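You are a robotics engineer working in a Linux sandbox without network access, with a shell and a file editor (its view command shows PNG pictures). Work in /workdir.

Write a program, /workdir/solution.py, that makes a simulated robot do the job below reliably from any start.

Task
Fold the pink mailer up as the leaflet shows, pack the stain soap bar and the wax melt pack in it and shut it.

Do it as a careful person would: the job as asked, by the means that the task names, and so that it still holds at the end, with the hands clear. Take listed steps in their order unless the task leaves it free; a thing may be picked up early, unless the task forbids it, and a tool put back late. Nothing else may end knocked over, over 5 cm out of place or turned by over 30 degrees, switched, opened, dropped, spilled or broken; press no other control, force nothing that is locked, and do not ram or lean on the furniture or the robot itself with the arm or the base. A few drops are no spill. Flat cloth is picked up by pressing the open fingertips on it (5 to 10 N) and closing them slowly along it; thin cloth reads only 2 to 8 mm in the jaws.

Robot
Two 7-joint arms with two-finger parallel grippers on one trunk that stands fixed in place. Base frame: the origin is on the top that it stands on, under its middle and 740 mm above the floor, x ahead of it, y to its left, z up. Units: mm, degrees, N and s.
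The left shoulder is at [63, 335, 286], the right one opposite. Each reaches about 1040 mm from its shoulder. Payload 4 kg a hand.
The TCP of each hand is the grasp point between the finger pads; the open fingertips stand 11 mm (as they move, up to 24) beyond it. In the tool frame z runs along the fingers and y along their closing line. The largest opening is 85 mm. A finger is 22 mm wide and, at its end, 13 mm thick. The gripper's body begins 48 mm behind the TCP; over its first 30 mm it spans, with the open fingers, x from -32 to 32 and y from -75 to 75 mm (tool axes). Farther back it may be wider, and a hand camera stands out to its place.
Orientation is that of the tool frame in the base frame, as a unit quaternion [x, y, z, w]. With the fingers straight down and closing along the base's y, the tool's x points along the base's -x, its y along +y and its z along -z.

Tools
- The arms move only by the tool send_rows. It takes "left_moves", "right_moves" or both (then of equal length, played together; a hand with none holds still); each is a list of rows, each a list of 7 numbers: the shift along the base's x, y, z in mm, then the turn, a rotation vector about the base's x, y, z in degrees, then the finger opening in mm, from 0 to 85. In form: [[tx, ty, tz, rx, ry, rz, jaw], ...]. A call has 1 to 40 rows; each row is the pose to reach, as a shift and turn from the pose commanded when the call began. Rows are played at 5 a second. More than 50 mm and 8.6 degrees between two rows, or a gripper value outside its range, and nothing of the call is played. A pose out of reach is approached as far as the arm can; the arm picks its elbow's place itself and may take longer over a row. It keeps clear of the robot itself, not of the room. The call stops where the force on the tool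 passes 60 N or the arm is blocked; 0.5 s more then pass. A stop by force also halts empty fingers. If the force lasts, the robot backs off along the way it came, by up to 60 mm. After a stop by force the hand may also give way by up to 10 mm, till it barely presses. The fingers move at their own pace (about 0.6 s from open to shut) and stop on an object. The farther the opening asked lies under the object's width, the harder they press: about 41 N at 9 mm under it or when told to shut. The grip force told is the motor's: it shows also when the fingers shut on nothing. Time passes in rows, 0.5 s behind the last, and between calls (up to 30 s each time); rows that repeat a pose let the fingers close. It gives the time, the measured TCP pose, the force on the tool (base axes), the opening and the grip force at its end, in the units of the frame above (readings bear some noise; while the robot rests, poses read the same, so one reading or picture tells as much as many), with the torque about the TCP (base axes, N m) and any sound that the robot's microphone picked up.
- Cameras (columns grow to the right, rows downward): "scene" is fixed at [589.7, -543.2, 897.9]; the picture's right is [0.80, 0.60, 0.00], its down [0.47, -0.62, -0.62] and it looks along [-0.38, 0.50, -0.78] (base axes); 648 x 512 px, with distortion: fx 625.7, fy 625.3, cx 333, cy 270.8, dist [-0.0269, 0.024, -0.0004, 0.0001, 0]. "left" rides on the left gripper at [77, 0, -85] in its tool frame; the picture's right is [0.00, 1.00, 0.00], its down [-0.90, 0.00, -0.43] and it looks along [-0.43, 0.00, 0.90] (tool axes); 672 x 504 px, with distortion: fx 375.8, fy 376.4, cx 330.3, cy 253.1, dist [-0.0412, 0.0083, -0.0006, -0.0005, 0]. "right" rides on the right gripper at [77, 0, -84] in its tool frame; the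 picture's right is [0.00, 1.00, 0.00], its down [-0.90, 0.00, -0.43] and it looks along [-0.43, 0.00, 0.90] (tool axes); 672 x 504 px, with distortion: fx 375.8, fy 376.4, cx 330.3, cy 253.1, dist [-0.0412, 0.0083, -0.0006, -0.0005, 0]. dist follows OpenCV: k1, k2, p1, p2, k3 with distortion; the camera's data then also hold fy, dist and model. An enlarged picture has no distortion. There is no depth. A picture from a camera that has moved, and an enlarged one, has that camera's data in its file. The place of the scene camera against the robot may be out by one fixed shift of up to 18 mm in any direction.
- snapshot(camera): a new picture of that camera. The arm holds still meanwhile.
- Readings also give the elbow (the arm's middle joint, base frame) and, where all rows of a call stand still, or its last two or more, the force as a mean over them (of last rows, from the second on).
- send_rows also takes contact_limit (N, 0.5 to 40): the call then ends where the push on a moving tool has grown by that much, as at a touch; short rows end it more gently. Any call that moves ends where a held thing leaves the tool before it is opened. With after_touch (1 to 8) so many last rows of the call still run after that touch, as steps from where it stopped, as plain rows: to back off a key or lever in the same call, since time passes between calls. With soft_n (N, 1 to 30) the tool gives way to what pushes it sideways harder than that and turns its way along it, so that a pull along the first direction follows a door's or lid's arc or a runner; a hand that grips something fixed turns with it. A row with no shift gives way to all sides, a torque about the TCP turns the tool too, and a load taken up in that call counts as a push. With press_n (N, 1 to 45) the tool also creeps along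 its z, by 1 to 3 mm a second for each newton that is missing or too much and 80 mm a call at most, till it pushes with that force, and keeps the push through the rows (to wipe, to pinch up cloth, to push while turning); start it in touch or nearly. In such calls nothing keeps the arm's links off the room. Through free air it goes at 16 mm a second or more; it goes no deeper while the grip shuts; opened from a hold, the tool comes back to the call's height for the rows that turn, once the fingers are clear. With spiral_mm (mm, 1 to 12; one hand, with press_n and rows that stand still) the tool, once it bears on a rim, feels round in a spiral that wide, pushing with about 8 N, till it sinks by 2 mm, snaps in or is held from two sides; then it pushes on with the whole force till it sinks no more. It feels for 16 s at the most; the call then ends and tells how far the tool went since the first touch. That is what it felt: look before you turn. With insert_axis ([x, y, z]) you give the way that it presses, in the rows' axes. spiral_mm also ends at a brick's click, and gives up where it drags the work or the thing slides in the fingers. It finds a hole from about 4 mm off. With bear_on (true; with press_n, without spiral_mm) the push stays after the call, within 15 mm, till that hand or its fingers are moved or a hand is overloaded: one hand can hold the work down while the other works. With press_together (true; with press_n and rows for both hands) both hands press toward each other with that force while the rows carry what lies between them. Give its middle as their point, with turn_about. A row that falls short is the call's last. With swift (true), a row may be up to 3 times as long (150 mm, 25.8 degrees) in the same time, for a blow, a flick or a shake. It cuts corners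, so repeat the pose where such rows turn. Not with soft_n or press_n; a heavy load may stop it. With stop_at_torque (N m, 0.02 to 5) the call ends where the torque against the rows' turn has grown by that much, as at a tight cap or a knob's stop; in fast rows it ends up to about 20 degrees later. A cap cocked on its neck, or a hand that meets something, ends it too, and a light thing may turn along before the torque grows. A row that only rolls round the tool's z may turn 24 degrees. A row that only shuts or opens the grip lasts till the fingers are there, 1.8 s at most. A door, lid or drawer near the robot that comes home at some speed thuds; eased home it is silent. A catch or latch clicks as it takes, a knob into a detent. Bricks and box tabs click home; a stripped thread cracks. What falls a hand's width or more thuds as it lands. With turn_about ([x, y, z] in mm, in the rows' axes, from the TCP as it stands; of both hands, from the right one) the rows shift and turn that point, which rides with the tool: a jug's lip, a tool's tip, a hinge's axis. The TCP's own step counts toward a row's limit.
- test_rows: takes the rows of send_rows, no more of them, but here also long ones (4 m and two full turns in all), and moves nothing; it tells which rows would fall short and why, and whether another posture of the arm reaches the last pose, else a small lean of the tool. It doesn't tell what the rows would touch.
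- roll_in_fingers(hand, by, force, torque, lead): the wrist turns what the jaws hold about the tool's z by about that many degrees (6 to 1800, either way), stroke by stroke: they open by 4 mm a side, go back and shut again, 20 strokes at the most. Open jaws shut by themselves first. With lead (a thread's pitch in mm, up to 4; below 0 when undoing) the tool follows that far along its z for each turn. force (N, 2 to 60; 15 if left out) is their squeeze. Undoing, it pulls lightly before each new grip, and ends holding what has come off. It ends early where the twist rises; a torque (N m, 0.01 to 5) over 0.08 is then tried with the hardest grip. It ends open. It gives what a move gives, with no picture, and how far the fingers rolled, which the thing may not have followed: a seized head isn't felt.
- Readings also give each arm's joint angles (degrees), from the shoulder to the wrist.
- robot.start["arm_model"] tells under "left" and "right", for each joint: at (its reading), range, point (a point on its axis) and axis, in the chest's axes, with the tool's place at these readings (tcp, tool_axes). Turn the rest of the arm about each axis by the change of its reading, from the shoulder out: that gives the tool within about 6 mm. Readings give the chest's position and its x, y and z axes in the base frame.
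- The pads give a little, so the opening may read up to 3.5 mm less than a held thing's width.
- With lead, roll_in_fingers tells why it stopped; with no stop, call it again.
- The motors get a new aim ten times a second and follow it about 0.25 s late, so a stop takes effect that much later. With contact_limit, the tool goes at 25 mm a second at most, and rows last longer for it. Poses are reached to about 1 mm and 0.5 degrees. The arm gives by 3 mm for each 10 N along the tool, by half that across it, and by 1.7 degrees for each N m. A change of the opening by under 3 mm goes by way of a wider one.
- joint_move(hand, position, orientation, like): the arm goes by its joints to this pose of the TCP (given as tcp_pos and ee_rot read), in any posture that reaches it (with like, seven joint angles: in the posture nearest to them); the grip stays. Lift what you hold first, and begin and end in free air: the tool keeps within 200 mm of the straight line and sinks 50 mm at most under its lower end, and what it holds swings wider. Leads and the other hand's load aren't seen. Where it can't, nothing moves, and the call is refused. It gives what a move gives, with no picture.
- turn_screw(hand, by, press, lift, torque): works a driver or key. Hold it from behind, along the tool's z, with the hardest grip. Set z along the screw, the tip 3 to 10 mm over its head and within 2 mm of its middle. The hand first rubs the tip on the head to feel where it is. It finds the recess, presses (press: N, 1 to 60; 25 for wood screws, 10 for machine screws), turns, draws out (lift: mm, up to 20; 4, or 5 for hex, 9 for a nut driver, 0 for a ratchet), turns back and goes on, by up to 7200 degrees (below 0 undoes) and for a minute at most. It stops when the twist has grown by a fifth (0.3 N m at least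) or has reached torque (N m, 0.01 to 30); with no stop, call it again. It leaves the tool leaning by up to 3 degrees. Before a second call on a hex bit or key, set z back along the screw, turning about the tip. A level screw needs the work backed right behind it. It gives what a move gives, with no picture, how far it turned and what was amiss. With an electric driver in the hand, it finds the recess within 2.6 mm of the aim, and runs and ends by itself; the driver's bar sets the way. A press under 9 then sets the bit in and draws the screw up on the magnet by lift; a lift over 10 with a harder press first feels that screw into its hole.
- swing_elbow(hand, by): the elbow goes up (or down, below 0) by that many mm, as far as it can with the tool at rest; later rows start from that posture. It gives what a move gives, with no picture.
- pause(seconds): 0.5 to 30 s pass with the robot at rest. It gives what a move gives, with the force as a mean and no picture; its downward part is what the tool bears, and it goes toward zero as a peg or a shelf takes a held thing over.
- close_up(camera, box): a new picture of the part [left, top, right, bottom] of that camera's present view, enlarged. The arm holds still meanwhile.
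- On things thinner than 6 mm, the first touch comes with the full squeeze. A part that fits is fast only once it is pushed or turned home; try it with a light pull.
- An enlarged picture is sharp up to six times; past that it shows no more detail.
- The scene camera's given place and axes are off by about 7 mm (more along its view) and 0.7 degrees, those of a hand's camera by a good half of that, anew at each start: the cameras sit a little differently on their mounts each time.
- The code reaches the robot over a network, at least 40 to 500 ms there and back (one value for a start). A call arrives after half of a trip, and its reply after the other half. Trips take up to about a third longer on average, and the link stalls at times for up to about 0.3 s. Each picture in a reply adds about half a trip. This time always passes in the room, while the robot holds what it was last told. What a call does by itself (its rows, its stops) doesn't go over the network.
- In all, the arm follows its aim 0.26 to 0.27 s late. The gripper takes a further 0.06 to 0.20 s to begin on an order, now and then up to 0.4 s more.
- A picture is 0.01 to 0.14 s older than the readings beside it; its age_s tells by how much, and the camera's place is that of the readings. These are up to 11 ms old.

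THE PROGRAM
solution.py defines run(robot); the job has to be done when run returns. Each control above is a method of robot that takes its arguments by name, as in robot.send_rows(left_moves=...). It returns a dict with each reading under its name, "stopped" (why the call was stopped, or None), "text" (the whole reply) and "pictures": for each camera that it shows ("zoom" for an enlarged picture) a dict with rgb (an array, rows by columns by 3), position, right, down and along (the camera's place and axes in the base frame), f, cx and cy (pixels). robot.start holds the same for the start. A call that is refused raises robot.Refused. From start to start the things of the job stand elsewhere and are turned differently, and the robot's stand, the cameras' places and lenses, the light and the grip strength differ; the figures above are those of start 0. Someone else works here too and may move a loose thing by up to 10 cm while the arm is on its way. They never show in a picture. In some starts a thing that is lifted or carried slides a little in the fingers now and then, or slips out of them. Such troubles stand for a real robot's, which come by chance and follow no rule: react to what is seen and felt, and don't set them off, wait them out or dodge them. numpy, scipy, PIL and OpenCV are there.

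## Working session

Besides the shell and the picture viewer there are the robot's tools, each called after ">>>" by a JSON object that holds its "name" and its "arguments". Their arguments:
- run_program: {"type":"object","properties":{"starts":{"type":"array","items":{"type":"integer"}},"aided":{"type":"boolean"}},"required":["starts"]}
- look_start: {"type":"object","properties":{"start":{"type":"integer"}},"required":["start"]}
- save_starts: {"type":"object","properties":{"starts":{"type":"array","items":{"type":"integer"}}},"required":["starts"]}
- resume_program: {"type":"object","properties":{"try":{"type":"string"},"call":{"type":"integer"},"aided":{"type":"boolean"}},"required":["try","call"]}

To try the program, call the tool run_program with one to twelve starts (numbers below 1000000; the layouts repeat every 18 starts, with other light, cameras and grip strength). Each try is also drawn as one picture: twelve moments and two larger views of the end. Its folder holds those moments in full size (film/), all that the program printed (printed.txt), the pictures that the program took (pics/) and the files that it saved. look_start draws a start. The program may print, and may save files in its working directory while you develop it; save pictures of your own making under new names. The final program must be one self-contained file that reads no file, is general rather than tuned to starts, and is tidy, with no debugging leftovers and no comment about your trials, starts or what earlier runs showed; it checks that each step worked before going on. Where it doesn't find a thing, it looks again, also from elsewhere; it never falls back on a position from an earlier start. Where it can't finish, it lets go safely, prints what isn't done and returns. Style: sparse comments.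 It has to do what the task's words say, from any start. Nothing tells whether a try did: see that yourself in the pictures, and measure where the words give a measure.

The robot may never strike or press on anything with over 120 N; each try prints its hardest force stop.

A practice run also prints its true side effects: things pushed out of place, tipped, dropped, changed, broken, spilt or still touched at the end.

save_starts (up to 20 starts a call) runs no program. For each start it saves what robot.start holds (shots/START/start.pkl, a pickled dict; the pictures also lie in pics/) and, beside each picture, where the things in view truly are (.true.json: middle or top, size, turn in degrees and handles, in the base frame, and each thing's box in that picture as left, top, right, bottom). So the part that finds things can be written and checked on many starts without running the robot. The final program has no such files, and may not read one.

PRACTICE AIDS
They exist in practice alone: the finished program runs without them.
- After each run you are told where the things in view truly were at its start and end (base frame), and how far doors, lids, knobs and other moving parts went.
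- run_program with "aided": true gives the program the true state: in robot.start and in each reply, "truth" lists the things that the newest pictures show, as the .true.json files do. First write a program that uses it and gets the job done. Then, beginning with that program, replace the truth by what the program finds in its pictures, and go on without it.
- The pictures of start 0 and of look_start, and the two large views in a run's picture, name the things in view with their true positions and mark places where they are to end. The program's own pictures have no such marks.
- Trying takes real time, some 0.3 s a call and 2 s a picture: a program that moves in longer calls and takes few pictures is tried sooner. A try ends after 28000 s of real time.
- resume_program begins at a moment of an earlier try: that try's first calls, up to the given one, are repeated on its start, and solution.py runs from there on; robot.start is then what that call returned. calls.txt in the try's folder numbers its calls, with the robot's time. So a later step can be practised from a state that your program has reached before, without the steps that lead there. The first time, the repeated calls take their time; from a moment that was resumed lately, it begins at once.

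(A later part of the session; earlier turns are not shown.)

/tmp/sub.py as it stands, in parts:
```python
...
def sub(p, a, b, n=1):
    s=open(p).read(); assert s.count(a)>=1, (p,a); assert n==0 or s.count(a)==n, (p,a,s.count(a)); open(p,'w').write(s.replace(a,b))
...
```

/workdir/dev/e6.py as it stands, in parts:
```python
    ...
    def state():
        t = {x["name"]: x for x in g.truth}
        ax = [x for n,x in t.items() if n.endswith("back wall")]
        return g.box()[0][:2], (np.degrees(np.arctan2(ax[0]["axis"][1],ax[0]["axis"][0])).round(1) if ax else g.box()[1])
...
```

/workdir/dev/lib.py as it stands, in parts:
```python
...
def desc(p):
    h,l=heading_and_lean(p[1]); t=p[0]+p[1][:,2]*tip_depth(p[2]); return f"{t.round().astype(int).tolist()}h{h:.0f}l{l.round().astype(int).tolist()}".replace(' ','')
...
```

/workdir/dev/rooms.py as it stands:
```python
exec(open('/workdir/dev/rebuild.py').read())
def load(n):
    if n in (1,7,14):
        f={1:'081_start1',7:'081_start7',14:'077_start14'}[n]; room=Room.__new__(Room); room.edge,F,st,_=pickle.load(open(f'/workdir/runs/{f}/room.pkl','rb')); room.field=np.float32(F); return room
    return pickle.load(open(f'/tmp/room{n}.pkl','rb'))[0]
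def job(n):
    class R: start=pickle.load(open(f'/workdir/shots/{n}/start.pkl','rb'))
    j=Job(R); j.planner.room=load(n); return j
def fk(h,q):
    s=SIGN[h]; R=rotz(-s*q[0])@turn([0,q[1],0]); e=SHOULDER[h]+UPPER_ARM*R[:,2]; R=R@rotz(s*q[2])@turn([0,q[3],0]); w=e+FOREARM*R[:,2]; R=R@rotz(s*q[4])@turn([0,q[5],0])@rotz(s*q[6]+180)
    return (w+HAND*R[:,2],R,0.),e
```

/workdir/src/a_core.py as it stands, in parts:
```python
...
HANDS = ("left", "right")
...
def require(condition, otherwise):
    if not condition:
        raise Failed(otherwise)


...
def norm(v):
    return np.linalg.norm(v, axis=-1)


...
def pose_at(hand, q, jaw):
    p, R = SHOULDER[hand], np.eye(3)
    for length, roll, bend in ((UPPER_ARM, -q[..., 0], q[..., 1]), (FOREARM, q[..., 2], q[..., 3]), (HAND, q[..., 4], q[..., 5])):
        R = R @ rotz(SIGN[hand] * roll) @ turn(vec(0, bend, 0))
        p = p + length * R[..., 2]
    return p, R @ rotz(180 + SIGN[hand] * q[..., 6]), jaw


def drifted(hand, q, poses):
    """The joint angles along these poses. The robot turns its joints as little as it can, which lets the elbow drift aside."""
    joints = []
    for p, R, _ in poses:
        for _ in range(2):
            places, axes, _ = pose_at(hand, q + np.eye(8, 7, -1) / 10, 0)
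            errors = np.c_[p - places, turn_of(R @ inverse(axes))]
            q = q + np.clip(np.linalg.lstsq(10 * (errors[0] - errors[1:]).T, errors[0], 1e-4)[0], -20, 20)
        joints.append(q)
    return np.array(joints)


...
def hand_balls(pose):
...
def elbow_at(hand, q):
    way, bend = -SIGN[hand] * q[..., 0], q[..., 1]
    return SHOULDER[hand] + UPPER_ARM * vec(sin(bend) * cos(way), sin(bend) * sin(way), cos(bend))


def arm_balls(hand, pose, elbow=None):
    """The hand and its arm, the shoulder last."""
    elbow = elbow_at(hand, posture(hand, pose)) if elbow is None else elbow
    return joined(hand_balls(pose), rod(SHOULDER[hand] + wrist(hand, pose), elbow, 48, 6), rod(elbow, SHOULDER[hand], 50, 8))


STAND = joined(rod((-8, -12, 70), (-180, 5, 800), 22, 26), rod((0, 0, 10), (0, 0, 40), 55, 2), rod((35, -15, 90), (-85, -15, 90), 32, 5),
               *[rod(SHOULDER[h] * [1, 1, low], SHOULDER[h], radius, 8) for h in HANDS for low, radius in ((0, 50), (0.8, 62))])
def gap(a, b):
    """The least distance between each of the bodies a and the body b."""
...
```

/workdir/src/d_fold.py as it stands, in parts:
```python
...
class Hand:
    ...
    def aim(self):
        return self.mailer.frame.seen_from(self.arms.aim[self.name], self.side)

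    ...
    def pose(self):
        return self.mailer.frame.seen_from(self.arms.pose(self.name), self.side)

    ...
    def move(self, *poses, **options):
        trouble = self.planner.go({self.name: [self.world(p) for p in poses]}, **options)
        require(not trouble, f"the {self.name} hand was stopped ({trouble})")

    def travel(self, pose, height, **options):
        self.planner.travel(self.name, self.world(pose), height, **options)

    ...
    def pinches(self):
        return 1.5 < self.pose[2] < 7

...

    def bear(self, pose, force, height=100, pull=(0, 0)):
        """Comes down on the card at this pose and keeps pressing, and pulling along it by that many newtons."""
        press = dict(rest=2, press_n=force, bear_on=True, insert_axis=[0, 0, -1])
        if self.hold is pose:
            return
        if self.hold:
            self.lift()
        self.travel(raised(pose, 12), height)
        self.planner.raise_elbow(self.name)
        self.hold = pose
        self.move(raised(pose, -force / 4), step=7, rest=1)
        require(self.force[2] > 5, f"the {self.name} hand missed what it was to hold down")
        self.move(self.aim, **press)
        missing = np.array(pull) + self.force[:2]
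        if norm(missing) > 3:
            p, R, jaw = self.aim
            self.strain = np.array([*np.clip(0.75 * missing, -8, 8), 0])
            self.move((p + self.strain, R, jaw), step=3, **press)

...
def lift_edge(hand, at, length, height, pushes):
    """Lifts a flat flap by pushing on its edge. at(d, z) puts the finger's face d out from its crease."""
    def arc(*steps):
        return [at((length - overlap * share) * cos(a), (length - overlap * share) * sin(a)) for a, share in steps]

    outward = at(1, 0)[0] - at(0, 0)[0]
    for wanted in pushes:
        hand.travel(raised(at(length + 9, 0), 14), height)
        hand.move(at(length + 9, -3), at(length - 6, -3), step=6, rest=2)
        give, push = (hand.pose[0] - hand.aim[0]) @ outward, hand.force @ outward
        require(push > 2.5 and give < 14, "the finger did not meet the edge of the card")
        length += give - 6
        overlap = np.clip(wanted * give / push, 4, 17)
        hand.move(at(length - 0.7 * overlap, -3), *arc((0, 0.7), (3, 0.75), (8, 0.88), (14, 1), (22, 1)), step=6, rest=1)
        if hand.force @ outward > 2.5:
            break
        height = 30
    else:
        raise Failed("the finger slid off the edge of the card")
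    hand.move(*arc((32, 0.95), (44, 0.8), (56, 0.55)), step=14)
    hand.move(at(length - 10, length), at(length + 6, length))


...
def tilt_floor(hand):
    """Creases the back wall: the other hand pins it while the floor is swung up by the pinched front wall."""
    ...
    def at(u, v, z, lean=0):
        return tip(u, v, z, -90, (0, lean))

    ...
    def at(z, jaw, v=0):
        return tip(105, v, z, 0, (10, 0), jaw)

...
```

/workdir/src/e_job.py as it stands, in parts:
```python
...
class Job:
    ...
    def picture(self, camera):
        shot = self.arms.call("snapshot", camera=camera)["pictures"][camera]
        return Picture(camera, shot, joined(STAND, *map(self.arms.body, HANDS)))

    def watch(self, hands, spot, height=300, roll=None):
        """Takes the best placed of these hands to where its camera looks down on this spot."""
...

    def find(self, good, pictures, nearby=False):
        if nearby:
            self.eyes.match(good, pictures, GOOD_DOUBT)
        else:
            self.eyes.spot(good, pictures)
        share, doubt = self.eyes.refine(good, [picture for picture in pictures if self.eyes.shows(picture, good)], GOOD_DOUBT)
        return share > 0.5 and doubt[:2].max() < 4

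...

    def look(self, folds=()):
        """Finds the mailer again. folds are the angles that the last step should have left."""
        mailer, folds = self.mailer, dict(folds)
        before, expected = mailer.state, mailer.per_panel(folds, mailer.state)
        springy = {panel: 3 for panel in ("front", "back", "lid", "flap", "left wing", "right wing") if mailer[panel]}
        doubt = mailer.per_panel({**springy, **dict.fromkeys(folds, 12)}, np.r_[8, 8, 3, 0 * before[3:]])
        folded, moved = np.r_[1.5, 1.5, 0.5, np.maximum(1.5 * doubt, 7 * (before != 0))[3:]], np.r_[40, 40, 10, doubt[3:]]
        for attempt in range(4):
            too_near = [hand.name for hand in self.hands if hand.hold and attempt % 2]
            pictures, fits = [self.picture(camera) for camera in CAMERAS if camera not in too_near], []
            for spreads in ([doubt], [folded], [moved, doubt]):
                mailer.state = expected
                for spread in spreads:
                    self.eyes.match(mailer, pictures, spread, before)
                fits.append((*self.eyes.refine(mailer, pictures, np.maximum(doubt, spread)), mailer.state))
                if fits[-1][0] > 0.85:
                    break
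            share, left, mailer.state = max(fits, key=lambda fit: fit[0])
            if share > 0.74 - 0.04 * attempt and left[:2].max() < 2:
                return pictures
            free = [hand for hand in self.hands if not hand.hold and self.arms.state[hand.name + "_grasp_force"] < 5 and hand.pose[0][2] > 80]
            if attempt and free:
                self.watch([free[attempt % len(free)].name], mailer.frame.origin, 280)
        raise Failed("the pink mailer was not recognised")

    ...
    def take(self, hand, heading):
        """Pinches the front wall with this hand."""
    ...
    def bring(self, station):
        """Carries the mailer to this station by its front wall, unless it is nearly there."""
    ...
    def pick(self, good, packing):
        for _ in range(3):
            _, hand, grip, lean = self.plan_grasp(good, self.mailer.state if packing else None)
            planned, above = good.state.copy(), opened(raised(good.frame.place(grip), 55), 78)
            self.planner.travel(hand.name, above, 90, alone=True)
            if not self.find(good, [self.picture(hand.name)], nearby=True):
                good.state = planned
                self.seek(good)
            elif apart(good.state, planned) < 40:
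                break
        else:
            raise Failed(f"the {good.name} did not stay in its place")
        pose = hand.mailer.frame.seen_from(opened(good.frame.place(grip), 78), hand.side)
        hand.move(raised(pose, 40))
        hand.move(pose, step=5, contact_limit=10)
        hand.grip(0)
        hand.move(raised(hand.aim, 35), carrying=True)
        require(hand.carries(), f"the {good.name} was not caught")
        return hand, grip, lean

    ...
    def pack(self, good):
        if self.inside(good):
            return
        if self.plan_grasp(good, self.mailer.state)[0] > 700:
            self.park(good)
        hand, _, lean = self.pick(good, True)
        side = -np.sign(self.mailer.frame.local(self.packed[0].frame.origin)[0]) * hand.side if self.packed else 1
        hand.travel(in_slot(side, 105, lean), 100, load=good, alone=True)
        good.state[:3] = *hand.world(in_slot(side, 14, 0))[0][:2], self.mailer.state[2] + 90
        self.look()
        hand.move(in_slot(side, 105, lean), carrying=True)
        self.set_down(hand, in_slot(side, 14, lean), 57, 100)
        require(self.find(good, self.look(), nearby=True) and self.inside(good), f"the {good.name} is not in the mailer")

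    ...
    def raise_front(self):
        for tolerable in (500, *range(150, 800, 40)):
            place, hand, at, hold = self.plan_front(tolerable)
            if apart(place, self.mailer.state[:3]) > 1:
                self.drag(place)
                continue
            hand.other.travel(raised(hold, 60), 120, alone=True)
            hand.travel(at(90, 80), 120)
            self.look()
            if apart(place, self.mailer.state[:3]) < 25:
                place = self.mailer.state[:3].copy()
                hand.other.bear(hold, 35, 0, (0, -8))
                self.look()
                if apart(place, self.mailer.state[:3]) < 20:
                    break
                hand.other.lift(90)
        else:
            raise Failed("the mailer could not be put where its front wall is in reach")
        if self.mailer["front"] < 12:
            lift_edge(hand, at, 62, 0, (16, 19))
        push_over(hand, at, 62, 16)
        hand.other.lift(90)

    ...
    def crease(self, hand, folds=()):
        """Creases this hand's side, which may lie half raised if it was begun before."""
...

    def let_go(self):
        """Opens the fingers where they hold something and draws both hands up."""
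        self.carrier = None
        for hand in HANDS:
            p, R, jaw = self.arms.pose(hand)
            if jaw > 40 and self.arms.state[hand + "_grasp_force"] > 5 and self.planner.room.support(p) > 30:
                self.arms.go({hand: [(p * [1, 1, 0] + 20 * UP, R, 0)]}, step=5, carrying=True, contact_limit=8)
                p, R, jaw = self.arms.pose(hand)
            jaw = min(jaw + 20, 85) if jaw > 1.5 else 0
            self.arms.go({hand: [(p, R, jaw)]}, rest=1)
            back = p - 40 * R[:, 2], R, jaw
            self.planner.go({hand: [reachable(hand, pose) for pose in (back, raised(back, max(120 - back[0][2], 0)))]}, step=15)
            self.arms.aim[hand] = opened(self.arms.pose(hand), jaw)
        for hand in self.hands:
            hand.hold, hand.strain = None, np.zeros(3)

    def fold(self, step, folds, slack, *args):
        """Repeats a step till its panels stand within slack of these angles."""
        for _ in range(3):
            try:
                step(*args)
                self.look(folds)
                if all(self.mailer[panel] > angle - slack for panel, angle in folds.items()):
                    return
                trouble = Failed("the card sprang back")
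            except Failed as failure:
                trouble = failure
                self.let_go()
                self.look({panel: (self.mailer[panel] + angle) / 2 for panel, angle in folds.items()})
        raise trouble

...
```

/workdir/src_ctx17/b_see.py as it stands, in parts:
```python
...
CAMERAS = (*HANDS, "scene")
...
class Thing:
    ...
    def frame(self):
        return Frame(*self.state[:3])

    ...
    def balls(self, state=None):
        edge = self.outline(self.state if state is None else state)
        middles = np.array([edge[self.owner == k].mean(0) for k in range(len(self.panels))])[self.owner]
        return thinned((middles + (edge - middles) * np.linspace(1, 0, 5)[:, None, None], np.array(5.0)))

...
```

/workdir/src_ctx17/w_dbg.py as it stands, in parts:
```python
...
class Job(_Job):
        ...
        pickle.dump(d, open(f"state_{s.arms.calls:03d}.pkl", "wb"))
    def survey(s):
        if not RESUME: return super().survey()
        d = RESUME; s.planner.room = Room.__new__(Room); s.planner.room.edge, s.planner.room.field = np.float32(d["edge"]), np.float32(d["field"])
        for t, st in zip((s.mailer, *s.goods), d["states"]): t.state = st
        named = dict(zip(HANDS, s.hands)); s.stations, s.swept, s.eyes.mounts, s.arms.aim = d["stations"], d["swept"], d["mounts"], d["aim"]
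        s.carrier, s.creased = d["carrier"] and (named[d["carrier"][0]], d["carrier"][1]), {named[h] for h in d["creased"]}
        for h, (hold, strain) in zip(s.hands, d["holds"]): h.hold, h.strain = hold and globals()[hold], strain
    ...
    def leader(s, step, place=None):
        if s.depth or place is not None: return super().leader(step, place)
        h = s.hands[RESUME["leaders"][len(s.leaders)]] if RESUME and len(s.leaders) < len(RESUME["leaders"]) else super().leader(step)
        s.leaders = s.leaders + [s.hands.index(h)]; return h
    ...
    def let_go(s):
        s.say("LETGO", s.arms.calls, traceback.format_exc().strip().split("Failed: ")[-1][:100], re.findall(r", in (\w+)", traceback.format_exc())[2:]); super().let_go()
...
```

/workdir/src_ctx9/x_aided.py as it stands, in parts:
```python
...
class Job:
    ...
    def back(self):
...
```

View /workdir/runs/091_start107/film.png

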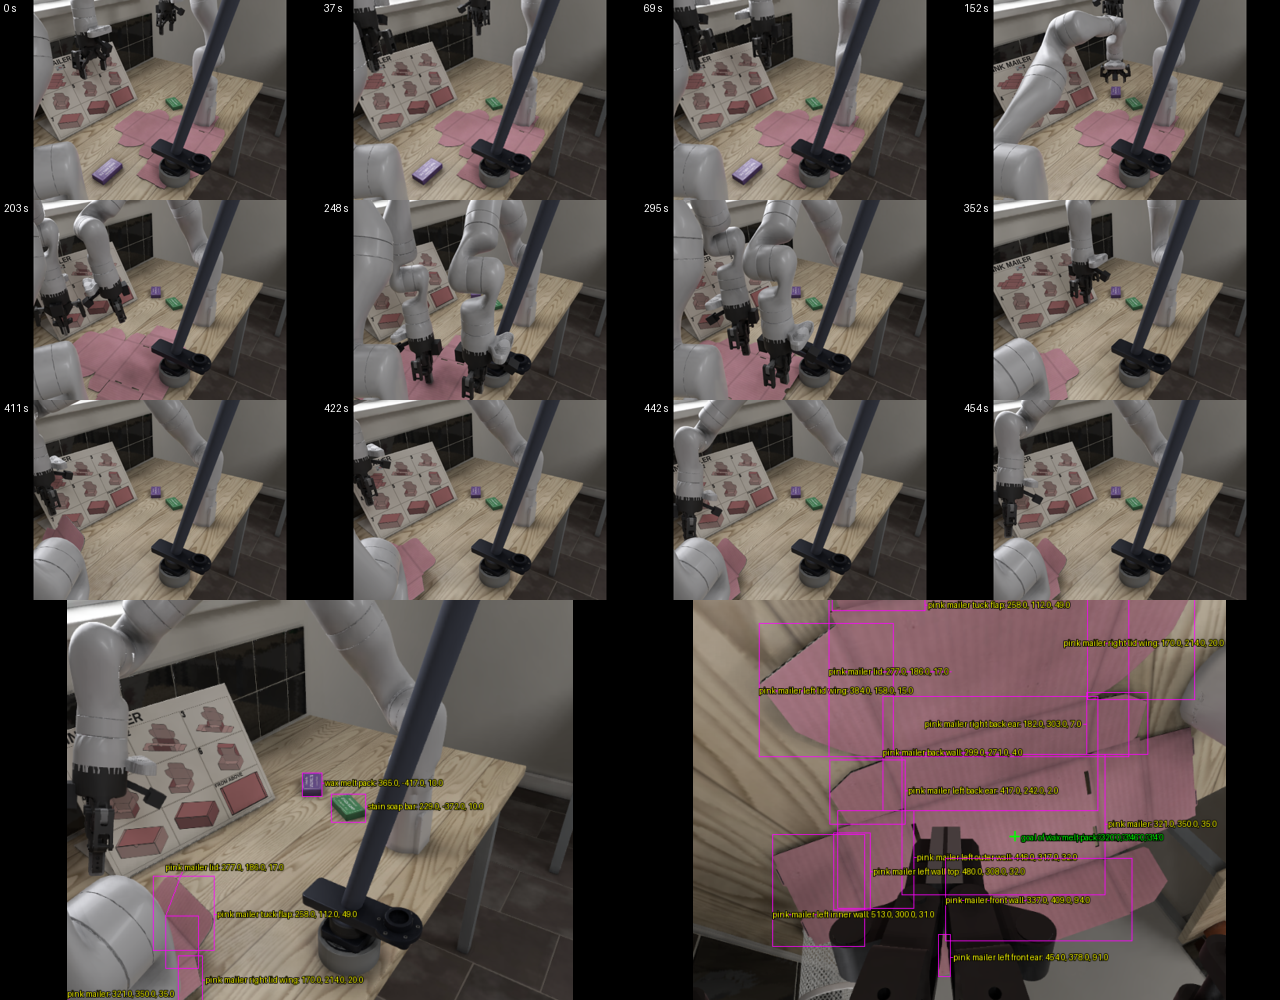

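```bash
cd /workdir && f(){ grep -n -m1 "$2" runs/$1/log.txt | cut -d: -f1; }; p(){ n=$(f $1 "$2"); echo "--- $1"; sed -n "$((n-$3)),$((n+$4))p" runs/$1/log.txt | grep -v "^   route" | sed -e 's/\.0,/,/g' | cut -c1-135; }; p 091_start107 "row 24 (right" 5 2; p 091_start107 "row 8 (left" 13 1; p 091_start114 "arm was blocked" 7 1;  p 091_start114 "not caught" 9 1; p 091_start114 "not in the mailer" 14 8; p 091_start104 "not in the mailer" 6 7
```

```text
--- 091_start107
#98 t194 r tip[104,87,15] e[-0.4,-3.1,1.6] F[0.5,-0,1.0] w0.0 q[47,30,-8,138,11,22,-16] 
#99 t195 l tip[-60,241,3] e[0.3,0.1,6.7] F[-0.7,-0.9,13.5] w0.2 q[49,39,0,113,0,28,-8] 
#99 t195 r tip[104,89,4] e[0,-1.4,7.8] F[2.2,-3.8,21.4] w0.0 q[48,32,-7,139,12,19,-17] 
#100 t201 l tip[-68,242,3] e[44.4,-7.9,7.1] F[1.1,-0.6,1.4] w0.2 q[34,35,-1,125,1,19,1] 
#100 t201 r tip[67,105,5] e[6.7,-3.1,8.6] F[0.8,-0.7,1.6] w0.0 q[54,40,-10,113,11,39,-16] 
    ['stopped in row 24 (right hand): the force on the tool passed its limit at 60 N (the readings are from after the stop); the comman
#101 t202 l tip[-67,241,108] e[0.9,-0.6,0.1] F[-0.6,-0.9,0.0] w0.2 q[33,20,-2,120,0,40,0] 
#101 t202 r tip[67,107,111] e[-0.5,2.2,1.7] F[1.5,-0.1,-0.3] w0.0 q[52,28,-13,108,7,56,-12] 
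--- 091_start107
  == #147 pink [140,121,280] q0.95 s0.6 err[-1.6,-0.1] -0.1 tilt0 
#148 t273 l tip[2,24,14] e[1.1,-1.2,-1.0] F[-0.7,-0.1,0.2] w0.2 q[55,32,0,133,-13,29,-72] 
#149 t274 l tip[2,24,4] e[1.3,-0.9,9.6] F[0.3,-4.2,29.3] w0.2 q[55,34,0,133,-13,27,-71] 
#150 t275 l tip[2,24,4] e[1.3,-0.9,9.5] F[-0.8,-4,34.8] w0.2 q[55,34,0,133,-13,27,-71] 
#151 t277 l tip[2,24,4] e[0.8,7.3,-0.1] F[-4.5,13.3,34.9] w0.2 q[57,34,1,133,-13,26,-73] 
  == #154 pink [140,122,281] q0.91 s1.3 err[-2.7,0.0] 0.4 tilt0 
#155 t279 r tip[-40,-140,14] e[-0.4,1.3,-0.1] F[-0.3,0.4,-0.4] w0.0 q[86,44,-18,101,20,38,75] 
#156 t281 r tip[-41,-132,0] e[-1.2,-6.1,3.1] F[0.1,-7.8,5.3] w0.0 q[85,45,-18,101,21,37,76] 
#157 t283 r tip[-41,-127,19] e[-1.2,-10.7,0.1] F[-0.1,-15.5,3.0] w0.0 q[83,44,-20,101,20,39,78] F=26
#158 t285 r tip[-39,-100,46] e[0.5,0.5,-0.2] F[-0.1,0.2,0.3] w0.0 q[80,40,-20,100,18,43,82] F=8
#159 t286 r tip[-40,-138,62] e[-0.3,0.3,-0.4] F[-0.1,-0.5,-0.7] w0.0 q[84,39,-20,99,18,45,77] 
#160 t287 r tip[-40,-139,3] e[-0.6,-0.5,0.9] F[0.5,0,1.0] w0.0 q[86,45,-18,101,21,37,75] 
#161 t289 r tip[-37,-136,25] e[2.5,-68.7,-0.6] F[-1,1.8,1.5] w0.0 q[80,43,-22,100,19,40,80] 
    ['stopped in row 8 (left hand): the force on the tool passed its limit at 60 N (the readings are from after the stop); the commande
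LETGO 161 the right hand was stopped (stopped in row 8 (left hand): the force on the tool passed its limit at  ['raise_front', 'push_ov
--- 091_start114
   elbow r t207 [-37, 22, 3, 115, -2, 43, -37]   moved 1.9
#109 t209 r tip[37,-158,80] e[-0.3,-0.1,-0.0] F[-1,0.2,0.3] w0.3 q[-44,24,10,120,-7,36,-51] 
  == #112 pink [302,-448,340] q0.97 s0.4 err[0.8,0.1] 0.1 tilt0 
#113 t211 l tip[13,26,15] e[0.1,1.1,-0.0] F[0,-0.4,0.3] w0.0 q[76,70,21,41,-25,53,-114] 
#114 t213 l tip[14,26,5] e[1.5,-0.5,10.7] F[-2.8,4.6,11.5] w0.0 q[77,71,21,41,-26,52,-114] 
#115 t214 l tip[14,25,5] e[2.8,-3,10.4] F[-5.8,7.9,22.9] w0.0 q[77,71,21,41,-26,50,-114] 
#116 t216 l tip[14,25,7] e[5.9,-2.7,2.3] F[-2.9,8.5,34.6] w0.0 q[77,70,21,42,-25,49,-114] 
    ['stopped in row 4 (left hand): the arm was blocked; the commanded pose is now the measured one']
LETGO 116 the left hand was stopped (stopped in row 4 (left hand): the arm was blocked; the commanded pose is  ['raise_front', 'bear', 
--- 091_start114
#487 t808 l tip[203,170,221] e[0.1,-1.5,-0.7] F[-0.6,0.3,0.4] w0.3 q[89,13,8,104,-2,63,-125] 
#488 t812 r tip[250,83,71] e[-0.8,0.2,-0.3] F[0.3,-0.5,0.6] w78.6 q[60,28,14,128,-51,36,-48] 
  == #489 green [194,-1,315] q0.98 s0.5 err[1.6,-0.5] -0.2 tilt0 
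#490 t814 r tip[250,83,55] e[-0.1,-0.1,-0.9] F[-0.3,0.4,-0.3] w78.6 q[60,30,14,128,-55,34,-43] 
#491 t816 r tip[251,83,16] e[0.1,0.1,0.1] F[-0.1,0.8,0.2] w78.6 q[54,37,7,129,-64,27,-33] 
#492 t818 r tip[253,86,6] e[0.1,-0,0.2] F[0,0,0.1] w0.1 q[54,37,7,129,-64,27,-33] 
#493 t819 r tip[253,86,41] e[-0,0.2,-0.1] F[0.5,-0.5,0.4] w0.1 q[58,31,12,129,-55,32,-43] 
LETGO 493 the stain soap bar was not caught ['pack', 'pick', 'require']
#494 t820 l tip[203,168,220] e[-0.1,-1.6,-0.9] F[0.3,-0.8,-0.1] w0.3 q[89,13,8,104,-2,63,-125] 
--- 091_start114
#534 t884 r tip[235,133,9] e[0.5,0,0.1] F[-0.1,0.1,0.2] w49.9 q[70,42,3,110,-13,48,-10] 
#535 t885 r tip[234,132,45] e[-0.4,-0.5,0.7] F[0.7,0.7,-0.9] w49.9 q[70,38,4,109,-12,53,-11] 
#536 t889 r tip[77,-50,187] e[-0.1,0.4,-0.4] F[0.2,0.6,-0.1] w49.9 q[45,20,23,107,-8,73,-10] 
   elbow r t891 [28, 19, 1, 106, -2, 73, -17]   moved 0.6
#538 t892 r tip[-31,0,105] e[0.2,-0.6,-0.2] F[0.1,-0.3,-1.9] w49.9 q[18,21,6,127,-1,53,-14] 
  == #541 pink [258,-259,445] q0.98 s0.4 err[0.2,0.3] 0.2 tilt0 
#542 t894 r tip[-29,2,105] e[1.4,-0.4,-0.4] F[0.1,-0.2,-0.6] w49.9 q[18,21,6,127,-1,53,-15] 
#543 t896 r tip[-30,3,40] e[0.6,0.5,0.4] F[0.3,-0.5,-0.4] w49.9 q[17,31,6,131,-3,40,-14] 
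#544 t898 r tip[-30,2,15] e[0.5,-0.1,1.0] F[-1.3,0.4,3.2] w49.9 q[16,35,5,131,-4,35,-13] 
#545 t899 r tip[-29,2,16] e[0.7,-0.4,0.7] F[0,0.1,0.8] w57.3 q[16,35,5,131,-4,35,-13] 
#546 t901 r tip[-29,1,116] e[0.3,-1.1,1.0] F[-0.5,-0.1,-0.5] w57.3 q[18,19,6,126,-1,55,-15] 
  == #549 pink [258,-260,445] q0.99 s0.4 err[-0.1,0.6] 0.0 tilt0 
  == #549 green [246,-289,536] q0.47 s0.6 err[-7.8,0.2] 0.2 tilt0 
LETGO 549 the stain soap bar is not in the mailer ['pack', 'require']
#550 t903 l tip[173,267,293] e[0,0,0.0] F[0.3,0.3,0.1] w0.3 q[96,13,-2,90,0,77,-20] 
#551 t904 l tip[173,267,334] e[0,0.3,0.2] F[0.1,0,0.2] w0.3 q[96,12,-2,84,0,84,-20] 
#552 t905 r tip[-28,-1,121] e[0,0,0.0] F[0.9,-0,0.1] w77.3 q[18,19,6,126,-1,56,-15] 
#553 t907 r tip[-23,-15,159] e[1,-0.5,0.8] F[-0.7,0.6,0.6] w77.3 q[18,16,6,121,-1,64,-16] 
  == #556 pink [258,-261,445] q0.99 s0.3 err[-0.6,0.5] -0.0 tilt0 
#557 t910 r tip[-128,-124,149] e[-0.9,0.1,-1.1] F[-0.6,0.2,-0.1] w0.0 q[-2,12,13,121,-4,47,11] 
#558 t914 l tip[45,74,279] e[-0.4,-0.3,-0.3] F[-0.3,-0,0.1] w0.3 q[88,36,24,59,-14,88,-110] 
--- 091_start104
#365 t654 l tip[32,2,40] e[0.9,-0.6,-0.4] F[0.6,-1.1,-0.6] w50.3 q[41,50,14,82,-6,70,-2] 
#366 t656 l tip[32,2,16] e[0.4,-0.6,1.6] F[0.3,1.2,4.4] w50.3 q[40,53,13,82,-7,67,-2] 
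#367 t658 l tip[29,2,17] e[0.4,-0.6,1.6] F[-0,-0.4,0.1] w57.2 q[40,53,13,82,-7,67,-2] 
#368 t659 l tip[29,1,115] e[0.2,-1.2,-0.1] F[0.3,0.3,-0.3] w57.2 q[40,44,14,78,-5,79,-3] 
  == #371 pink [432,79,66] q0.99 s0.3 err[0.2,0.5] 0.2 tilt0 
  == #371 green [436,112,155] q0.46 s0.5 err[9.1,-1.3] -0.2 tilt0 
LETGO 371 the stain soap bar is not in the mailer ['pack', 'require']
#372 t662 l tip[29,-2,119] e[0.3,-1.2,-1.6] F[0.1,0.2,-1.0] w77.3 q[40,45,14,78,-5,79,-3] 
#373 t663 l tip[24,-15,157] e[0.4,-0.4,-0.3] F[0.5,-0.6,0.2] w77.3 q[40,44,14,72,-4,86,-3] 
#374 t665 r tip[-177,-39,151] e[-0,0.1,-0.2] F[-0.3,-0.7,0.1] w0.0 q[19,24,-21,105,10,53,21] 
#375 t666 r tip[-177,-38,192] e[0.2,1.1,0.6] F[0.1,0.1,0.4] w0.0 q[18,20,-22,101,9,60,22] 
  == #378 pink [432,79,66] q0.99 s0.3 err[0.7,0.7] 0.1 tilt0 
#379 t670 l tip[180,-52,184] e[0.3,-0.3,-0.3] F[-0.8,-0,-0.8] w0.0 q[21,31,15,83,-9,66,18] 
#380 t674 r tip[36,-29,239] e[0.9,-0.1,-1.1] F[0.5,-0.2,-0.4] w0.0 q[45,42,-2,52,1,86,-67] 
```

```bash
cd /workdir && cat > /tmp/t3.py <<'E'
import glob,re,numpy as np
pat=re.compile(r'#(\d+) t\d+ (\w) tip\[(.*?)\] e\[(.*?)\] F\[(.*?)\] w(\S+) q\[.*?\](.*)')
out={'F':[],'S':[]}
for f in sorted(glob.glob('runs/08[5-9]*/log.txt')+glob.glob('runs/09*/log.txt')):
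    L=[m for m in map(pat.match,open(f)) if m]
    for a,b,c,d in zip(L,L[1:],L[2:],L[3:]):
        t=[np.array(eval(m[3]),float) for m in (a,b,c,d)]
        if abs(t[0][2])<2.6 and 12<t[1][2]<28 and 38<t[2][2]<54 and 55<t[3][2]<68 and float(b[6])<1:
            k='F' if abs(t[0][0])<100 else 'S'; ax=1 if k=='F' else 0
            out[k].append((abs(eval(c[5])[ax]),abs(eval(b[5])[ax]),f[5:-8],c[1],b[7].strip()[:14],c[7].strip()[:14],d[7].strip()[:14]))
for k,v in out.items():
    v.sort(); print(k,len(v),np.percentile([x[0] for x in v],[5,10,25,50,90]).round(1))
    for x in v[:9]: print('  ',x)
E
python3 /tmp/t3.py; grep -h "== .*\(green\|purple\)" runs/09[01]*/log.txt | awk '{print $3,$5,$6}' | sort -k2 | head -24 | tr '\n' ';'; sed -n '/^class Eyes/,$p' src/b_see.py
```

```text
F 63 [ 1.4  6.6  8.5  9.5 11.4]
   (0.2, 13.0, '088_start25', '147', 'F=21', 'F=11', '')
   (0.2, 15.5, '091_start107', '158', 'F=26', 'F=8', '')
   (0.4, 14.7, '091_start107', '134', 'F=17', 'F=6', '')
   (1.1, 17.0, '090_start71', '127', 'F=20', 'F=11', '')
   (3.8, 11.8, '091_start107', '185', 'F=27', 'F=58', 'F=28')
   (5.7, 18.1, '085_start6', '142', 'F=20', 'F=57', 'F=25')
   (6.5, 14.4, '090_start60', '129', 'F=20', 'F=55', 'F=23')
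   (7.1, 15.1, '088_start43', '143', 'F=21', 'F=52', 'F=22')
   (7.2, 14.4, '091_start104', '96', 'F=19', 'F=51', 'F=21')
S 99 [ 2.7  3.6  7.7  8.8 11.7]
   (0.6, 14.1, '090_start73', '398', 'li=9 lt=8', 'li=46 lt=13', 'li=19 lt=0')
   (0.9, 13.7, '086_start39', '314', 'li=11 lt=10', 'li=46 lt=12', 'li=19 lt=-0')
   (1.5, 12.6, '090_start60', '380', 'li=12 lt=11', 'li=45 lt=14', 'li=18 lt=0')
   (2.4, 12.6, '085_start1', '274', 'ri=12 rt=11', 'ri=45 rt=15', 'ri=18 rt=-0')
   (2.4, 13.1, '089_start55', '416', 'li=9 lt=8', 'li=47 lt=13', 'li=19 lt=0')
   (2.7, 13.0, '086_start23', '329', 'li=10 lt=9', 'li=46 lt=12', 'li=19 lt=0')
   (2.9, 12.7, '089_start61', '398', 'li=11 lt=10', 'li=44 lt=13', 'B=86 li=18 lt=')
   (3.0, 15.9, '086_start18', '311', 'li=10 lt=9', 'li=43 lt=14', 'li=17 lt=-0')
   (3.3, 13.5, '090_start89', '384', 'ri=11 rt=10', 'ri=44 rt=13', 'ri=17 rt=0')
purple q0.28 s1.7;green q0.46 s0.5;green q0.47 s0.6;purple q0.59 s0.6;purple q0.60 s0.6;purple q0.61 s0.6;green q0.62 s0.6;purple q0.62 s0.6;purple q0.62 s0.6;purple q0.63 s0.6;purple q0.63 s0.6;green q0.64 s0.6;green q0.69 s0.7;green q0.70 s0.5;purple q0.70 s0.5;purple q0.70 s0.7;green q0.71 s0.5;purple q0.73 s0.7;green q0.76 s0.4;purple q0.76 s0.5;purple q0.76 s0.6;green q0.77 s0.5;purple q0.77 s0.6;green q0.77 s0.9;class Eyes:
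    """Fits things to pictures."""

    def __init__(self):
        self.mounts = np.zeros((3, 6))

    def mount(self, picture):
        return self.mounts[CAMERAS.index(picture.camera)]

    def spot(self, thing, pictures):
        """Puts a thing that lies flat where the pictures, laid on the table, show it best."""
        y, x = np.meshgrid(np.arange(-900, 900, 5.0), np.arange(-300, 1000, 5.0))
        points = thing.outline(np.r_[0, 0, 0, thing.state[3:]])
        votes, reach = np.zeros(x.shape, np.float32), int(norm(points).max() / 5) + 1
        for picture in pictures:
            pixels = picture.project(vec(x, y, points[:, 2].max() * 0.7), self.mount(picture))[0]
            votes += np.nan_to_num(np.where(pixels[..., 0] > 0, 0.3, 0) + np.sign(sample(picture.field(thing.colour), pixels)))
        found = []
        for yaw in range(0, 360, 5):
            mask = thing.paint((points @ rotz(yaw).T)[:, 1::-1] / 5 + reach, (2 * reach + 1,) * 2)
            _, score, _, at = cv2.minMaxLoc(cv2.filter2D(np.clip(votes, -1, 2), -1, np.float32(mask) / mask.sum(), borderType=0))
            found.append((score, x[at[::-1]], y[at[::-1]], yaw))
        thing.state[:3] = max(found)[1:]

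    def match(self, thing, pictures, doubt, *other_states):
        """Shifts and folds the thing till it covers what has its colour."""
        expected, corners, views = thing.state.copy(), ~thing.outward.any(1) | (np.arange(len(thing.owner)) % 5 == 0), []
        for picture in pictures:
            votes = np.nan_to_num(np.sign(picture.field(thing.colour)))
            patch = (4 * np.clip(norm(picture.position - thing.frame.origin), 200, 700) / picture.lens[0, 0]) ** 2
            views.append((picture, cv2.resize(votes, None, fx=0.25, fy=0.25, interpolation=cv2.INTER_AREA) * patch / 150))

        def cost(states):
            costs, points = np.log1p(((states - expected) / (doubt + 1e-6)) ** 2).sum(-1), thing.outline(states, which=corners)
            for picture, votes in views:
                for k, pixels in enumerate(picture.project(points, self.mount(picture))[0]):
                    costs[k] -= np.vdot(votes, thing.paint((pixels - 1.5) / 4, votes.shape[::-1], corners))
            return costs

        thing.state = search(cost, [expected, *other_states], 2 * doubt, 9, 14 + 4 * np.count_nonzero(doubt))[0]

    def shows(self, picture, thing):
        """Whether the thing's colour fills much of its place in this picture."""
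        pixels = picture.project(thing.outline(thing.state), self.mount(picture))[0]
        place = thing.paint(pixels, picture.size) > 0
        return np.sum(picture.field(thing.colour)[place] > 0) > max(0.4 * place.sum(), 100)

    def edges(self, thing, picture, reach):
        """For the thing's outline in this picture: its points, their normals, their pixels per mm, and how far out an edge is."""
        mount, field = self.mount(picture), picture.field(thing.colour)
        pixels, depth = picture.project(thing.outline(thing.state, picture.position), mount)
        along = np.roll(pixels, -1, 0) - np.roll(pixels, 1, 0)
        normals = along[:, ::-1] * [1, -1]
        normals *= np.sign((normals * (picture.project(thing.outline(thing.state, picture.position, out=1), mount)[0] - pixels)).sum(1))[:, None]
        normals /= norm(normals)[:, None] + 1e-9
        covered = sample(np.float32(thing.paint(pixels, picture.size)), pixels[:, None] + normals[:, None] * np.array([-5, 2, 4, 7])[:, None])
        bare = (covered[:, 0] > 0.5) & (covered[:, 1:].max(1) < 0.5)
        shown = np.isfinite(sample(field, pixels[:, None] + normals[:, None] * np.array([-4, 0, 4])[:, None])).all(1)
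        which = np.flatnonzero(bare & shown & thing.outward.any(1) & (depth > 60))
        if not len(which):
            return None
        scale, steps = picture.lens[0, 0] / depth[which], np.arange(-40, 41)
        profile = sample(field, pixels[which, None] + normals[which, None] * steps[:, None])
        inside, outside = profile > 0, profile <= 0
        crossing = inside[:, :-5] & inside[:, 2:-3] & outside[:, 3:-2] & outside[:, 4:-1]
        with np.errstate(divide="ignore", invalid="ignore"):
            offsets = np.where(crossing, steps[2:-3] + profile[:, 2:-3] / (profile[:, 2:-3] - profile[:, 3:-2]), np.inf)
        offset = offsets[np.arange(len(which)), np.abs(offsets).argmin(1)]
        return which, normals[which], scale, np.where(np.abs(offset) < reach * scale + 2, offset, np.inf)

    def refine(self, thing, pictures, doubt, calibrate=False):
        """Draws the outline onto the edges. Gives the share of it that lies on an edge, and the doubt left in each value."""
        count = len(thing.state)
        expected, doubt = np.r_[thing.state, 0 * self.mounts.ravel()], np.r_[doubt, calibrate * MOUNT_ERROR.ravel()]
        free, left = np.flatnonzero(doubt), doubt.copy()
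        for reach in (22, 16, 11) * calibrate + (12, 8, 5, 4, 3, 3):
            values = np.r_[thing.state, self.mounts.ravel()]
            nudged = values + np.r_[[0 * values], 0.05 * np.eye(len(values))[free]]
            normal, pull, hits = np.diag(doubt[free] ** -2.0), (expected - values)[free] / doubt[free] ** 2, [[False]]
            for picture in pictures:
                edges = self.edges(thing, picture, reach)
                if edges:
                    which, normals, scale, offset = edges
                    mounts = nudged[:, count:].reshape(-1, 3, 6)[:, CAMERAS.index(picture.camera)]
                    pixels = picture.project(thing.outline(nudged[:, :count], picture.position, which), mounts)[0]
                    slope = ((pixels[1:] - pixels[0]) * normals).sum(-1) / 0.05
                    weight = 1 / (1 + (offset / (reach * scale / 3 + 0.7)) ** 2) / (6 + 3 * scale ** 2)
                    normal += slope * weight @ slope.T
                    pull += slope @ (weight * np.nan_to_num(offset, posinf=0))
                    hits.append(np.isfinite(offset))
            values[free] += np.linalg.solve(normal, pull)
            thing.state, self.mounts = values[:count], values[count:].reshape(3, 6)
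        left[free] = np.sqrt(np.linalg.inv(normal).diagonal())
        return np.concatenate(hits).mean(), left[:count]
```

```bash
cd /workdir && cat > /tmp/t1.py <<'E'
exec(open('/workdir/dev/lib.py').read())
for ql,qr in (([49,39,0,113,0,28,-8],[48,32,-7,139,12,19,-17]),([34,35,-1,125,1,19,1],[54,40,-10,113,11,39,-16])):
    ql,qr=np.array(ql,float),np.array(qr,float)
    L=arm_balls('left',pose_at('left',ql,0),elbow_at('left',ql)); Rr=arm_balls('right',pose_at('right',qr,0),elbow_at('right',qr))
    d=norm(L[0][:,None]-Rr[0])-L[1][:,None]-Rr[1]
    for k in d.ravel().argsort()[:2]:
        i,j=np.unravel_index(k,d.shape); print(i,j,d[i,j].round(),L[0][i].round(),Rr[0][j].round())
    for n,B in (('L',L),('R',Rr)):
        d=norm(B[0][:-3,None]-STAND[0])-B[1][:-3,None]-STAND[1]; i,j=np.unravel_index(d.argmin(),d.shape); print(n,i,j,d.min().round(),B[0][i].round(),STAND[0][j].round())
    print(desc(pose_at('left',ql,0)),desc(pose_at('right',qr,0)))
E
python3 /tmp/t1.py; awk '/^###### raise_front/{p=1} p' runs/091_start107/log.txt | grep -E "== |stopped|^#(99|100|11[0-9]) " | cut -c1-120 | head -22; grep -l "row [0-9]* (.* hand): the force on the tool passed" runs/08[5-9]*/log.txt runs/09*/log.txt
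```

```text
2 8 39.0 [305. -11.  86.] [254. -87. 101.]
6 8 57.0 [333.  21. 111.] [254. -87. 101.]
L 25 48 68.0 [136. 246. 426.] [ 62. 332. 286.]
R 25 64 68.0 [ 126. -261.  439.] [  62. -332.  286.]
[333,21,2]h-41l[0,0] [194,-159,4]h49l[5,8]
2 8 6.0 [327.  96.  86.] [287.  53.  98.]
6 8 25.0 [351. 130. 111.] [287.  53.  98.]
L 25 48 68.0 [148. 274. 434.] [ 62. 332. 286.]
R 25 64 68.0 [ 130. -238.  424.] [  62. -332.  286.]
[353,129,2]h-37l[-1,1] [235,-28,4]h56l[5,10]
  == #94 pink [95,-56,274] q0.97 s0.5 err[-0.7,0.8] -0.2 tilt0 
#99 t195 l tip[-60,241,3] e[0.3,0.1,6.7] F[-0.7,-0.9,13.5] w0.2 q[49,39,0,113,0,28,-8] 
#99 t195 r tip[104,89,4] e[0.0,-1.4,7.8] F[2.2,-3.8,21.4] w0.0 q[48,32,-7,139,12,19,-17] 
#100 t201 l tip[-68,242,3] e[44.4,-7.9,7.1] F[1.1,-0.6,1.4] w0.2 q[34,35,-1,125,1,19,1] 
#100 t201 r tip[67,105,5] e[6.7,-3.1,8.6] F[0.8,-0.7,1.6] w0.0 q[54,40,-10,113,11,39,-16] 
    ['stopped in row 24 (right hand): the force on the tool passed its limit at 60 N (the readings are from after the st
  == #104 pink [118,26,278] q0.98 s0.8 err[1.0,1.8] -0.2 tilt0 
#110 t226 l tip[-34,194,3] e[5.5,1.7,7.4] F[8.7,-3.4,19.2] w0.2 q[27,34,-2,130,4,22,-2] 
#110 t226 r tip[150,20,5] e[1.7,-0.7,8.7] F[5.6,-4.3,23.5] w0.0 q[60,41,-12,113,12,42,-19] 
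#111 t227 l tip[-37,192,102] e[0.9,-0.3,0.6] F[-0.4,0.7,-0.6] w0.2 q[26,19,-3,124,3,44,-1] 
#111 t227 r tip[150,20,102] e[0.4,-0.5,1.0] F[0.0,-0.3,0.4] w0.0 q[57,29,-15,109,8,57,-16] 
  == #114 pink [136,118,283] q0.99 s0.5 err[1.8,1.4] -0.0 tilt0 
#115 t231 r tip[216,66,150] e[3.1,0.0,-0.1] F[0.2,-0.1,-0.5] w0.0 q[41,12,-15,121,4,47,2] 
#116 t234 l tip[-10,25,62] e[0.4,-1.1,-1.2] F[0.0,0.1,0.1] w0.2 q[56,24,1,133,-10,38,-73] 
#117 t236 r tip[218,-19,171] e[0.2,-1.6,0.6] F[-0.7,-0.5,0.4] w0.0 q[43,5,-23,125,1,53,18] 
#119 t240 r tip[-33,-145,170] e[0.2,-0.7,-0.4] F[-0.0,0.4,-0.2] w0.0 q[84,28,-22,93,10,61,77] 
  == #123 pink [133,121,283] q0.90 s0.6 err[-1.7,-0.4] 0.1 tilt0 
  == #130 pink [132,120,283] q0.92 s1.0 err[-2.0,-0.3] 0.4 tilt0 
  == #142 pink [140,121,280] q0.97 s0.6 err[-2.1,-0.2] -0.0 tilt0 F=7/8
  == #147 pink [140,121,280] q0.95 s0.6 err[-1.6,-0.1] -0.1 tilt0 
  == #154 pink [140,122,281] q0.91 s1.3 err[-2.7,0.0] 0.4 tilt0 
    ['stopped in row 8 (left hand): the force on the tool passed its limit at 60 N (the readings are from after the stop
runs/085_start3/log.txt
runs/085_start5/log.txt
runs/086_start31/log.txt
runs/087_start35/log.txt
runs/087_start43/log.txt
runs/090_start89/log.txt
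runs/091_start107/log.txt
```

```bash
cd /workdir && cat > /tmp/e1.py <<'E'
exec(open('/workdir/dev/sub.py').read())
sub(D,'''    def bear(self, pose''','''    def idle(self):
        empty = self.pose[2] < 1.5 or self.arms.state[self.name + "_grasp_force"] < 5
        return empty and not self.hold and gap(hand_balls(self.arms.pose(self.name)), self.mailer.balls()) > 10

    def bear(self, pose''')
sub(D,'''    """Lifts a flat flap by pushing on its edge. at(d, z) puts the finger's face d out from its crease."""''',
'''    """Lifts a flat flap by pushing on its edge; tells whether that was felt to the end. at(d, z) puts the finger d out from its crease."""''')
sub(D,'''    hand.move(at(length - 10, length), at(length + 6, length))
''','''    felt = hand.force @ outward > 2.5
    hand.move(at(length - 10, length), at(length + 6, length))
    return felt
''')
sub(E,'''        if self.mailer["front"] < 12:
            lift_edge(hand, at, 62, 0, (16, 19))
''','''        for _ in range(3):
            if self.mailer["front"] > 15 or lift_edge(hand, at, 62, 0, (16, 19)):
                break
            self.look({"front": 10})
''')
sub(E,'''    def look(self, folds=()):''','''    def views(self, attempt):
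        """Pictures of the mailer. Later attempts leave out a camera that is too near it, and send an idle hand over it and back."""
        cameras = [hand.name for hand in self.hands if not (hand.hold and attempt % 2)] + ["scene"]
        idle = [hand.name for hand in self.hands if attempt > 1 and hand.idle()]
        if not idle:
            return [self.picture(camera) for camera in cameras]
        hand = idle[attempt % len(idle)]
        waiting = self.arms.aim[hand]
        with suppress(Failed):
            self.watch([hand], self.mailer.frame.origin, 280)
        pictures = [self.picture(camera) for camera in cameras]
        self.planner.travel(hand, waiting, 200)
        return pictures

    def look(self, folds=()):''')
sub(E,'''            too_near = [hand.name for hand in self.hands if hand.hold and attempt % 2]
            pictures, fits = [self.picture(camera) for camera in CAMERAS if camera not in too_near], []
''','''            pictures, fits = self.views(attempt), []
''')
sub(E,'''left[:2].max() < 2:
                return pictures
            free = [hand for hand in self.hands if not hand.hold and self.arms.state[hand.name + "_grasp_force"] < 5 and hand.pose[0][2] > 80]
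            if attempt and free:
                self.watch([free[attempt % len(free)].name], mailer.frame.origin, 280)
''','''left[:2].max() < 2 + attempt / 2:
                return pictures
''')
sub(E,'''    def find(self, good, pictures, nearby=False):''','''    def find(self, good, pictures, nearby=False, least=0.5):''')
sub(E,"return share > 0.5 and doubt","return share > least and doubt")
sub(E,"require(self.find(good, self.look(), nearby=True) and","require(self.find(good, self.look(), nearby=True, least=0.35) and")
sub(E,'''        for _ in range(2):
            self.bring("tilt")
            self.take(self.leader("back"), 180)
        tilt_floor(self.carrier[0])
''','''        if self.mailer["back"] < 40:
            for _ in range(2):
                self.bring("tilt")
                self.take(self.leader("back"), 180)
            tilt_floor(self.carrier[0])
''')
sub(E,'''    def let_go(self):
        """Opens the fingers where they hold something and draws both hands up."""
        self.carrier = None
        for hand in HANDS:
''','''    def let_go(self, keep_pinch=False):
        """Opens the fingers where they hold something and draws the hands up. A kept pinch stops the half folded mailer tipping back."""
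        if not (keep_pinch and self.carrier and self.carrier[0].pinches() and self.carrier[0].pose[0][2] < 45):
            self.carrier = None
        for hand in [self.carrier[0].other.name] if self.carrier else HANDS:
''')
sub(E,'''                trouble = failure
                self.let_go()
''','''                trouble = failure
                self.let_go(keep_pinch=True)
''')
E
python3 /tmp/e1.py && grep -n "let_go\|CAMERAS =" src/w_dbg.py src/b_see.py; grep -n "^def run" -B1 -A16 src/w_dbg.py | cut -c1-200; grep -n "truth" src/w_dbg.py | cut -c1-170
```

```text
src/w_dbg.py:116:    def let_go(s):
src/w_dbg.py:117:        s.say("LETGO", s.arms.calls, traceback.format_exc().strip().split("Failed: ")[-1][:100], re.findall(r", in (\w+)", traceback.format_exc())[2:]); super().let_go()
src/w_dbg.py:137:        job.say("FAILED", trouble); job.let_go(); print(f"Not done from {part} on: {trouble}.")
src/b_see.py:3:CAMERAS = (*HANDS, "scene")
129-
130:def run(robot):
131-    job, part = Job(robot), None
132-    try:
133-        for part in job.steps():
134-            pass
135-        print("DONE", job.arms.calls, round(job.arms.state["clock"]), "cpu", round(time.process_time())); job.say("DONE")
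136-    except (Failed, robot.Refused) as trouble:
137-        job.say("FAILED", trouble); job.let_go(); print(f"Not done from {part} on: {trouble}.")
138-    except KeyboardInterrupt:
139-        job.say("STOPPED")
140-    except Exception:
141-        open("crash.txt", "w").write(traceback.format_exc()); job.say("CRASH", traceback.format_exc()[-200:], re.findall(r", in (\w+)", traceback.format_exc())); print("CRASH")
142-
143-
144-STOP = RESUME = None
12:        s.log = open("log.txt", "w"); s.calls = RESUME["call"] if RESUME else 0; s.truth = robot.start.get("truth"); s.scene = robot.start["pictures"].get("scene") if 
22:        if "truth" in r: s.truth = r["truth"]
29:        F = s.frame() if s.truth else Frame(0, 0, 0)
37:        return {SHORT.get(t["name"][12:], t["name"][12:]): t["now"] for t in s.truth or [] if "now" in t}
42:        return next((t for t in s.truth if t["name"] == name), None)
44:        t = {x["name"].replace("pink mailer ", ""): x for x in s.truth}
76:            if g.truth and g.thing(thing.name):
79:            tr = g.angles() if g.truth else {}
```

```bash
cd /workdir && sed -i 's/    def let_go(s):/    def let_go(s, **k):/; s/super().let_go()/super().let_go(**k)/' src/w_dbg.py && ./b.sh a b c d e w && timeout 500 python3 dev/fake.py 0 | tail -2 && cat > /tmp/t4.py <<'E'
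import sys; sys.argv=['x','0']
src=open('/workdir/dev/fake.py').read()
print(src[src.index('def survey'):][-900:])
E
python3 /tmp/t4.py
```

```text
DONE 288 503 cpu 68
  joint moves 14 swings 6
or t in s.planner.things]))
    s.planner.room = room
def look(s, folds=()): s.mailer.state = s.mailer.per_panel(dict(folds), s.mailer.state)
Job.survey, Job.look, Job.picture, Job.find = survey, look, lambda s, c: None, lambda *a, **k: True
_say = Dbg.say
def say(s, *a):
    _say(s, *a)
    if a[0] in ('PLAN cpu', 'LETGO', 'FAILED', 'CRASH'): print(*a)
Dbg.say = say
_park = Job.park
def park(s, g): a = g.state[:3].round(); _park(s, g); print('  park', g.colour, a, g.state[:3].round())
Job.park = park
_pc = Job.plan_carry
_slide = Planner.slide
def slide(s, *a): p, c = _slide(s, *a); SL.append(round(c)); return p, c
def pc(s, *a):
    global SL; SL = []; r = _pc(s, *a)
    if min(SL) > 250: print('  carry', np.round(a[1]), r[1].name, r[2], SL)
    return r
Planner.slide, Job.plan_carry = slide, pc
R = Fake(n); print('==== layout', n); run(R); print('  joint moves', R.jm, 'swings', R.sw)
```

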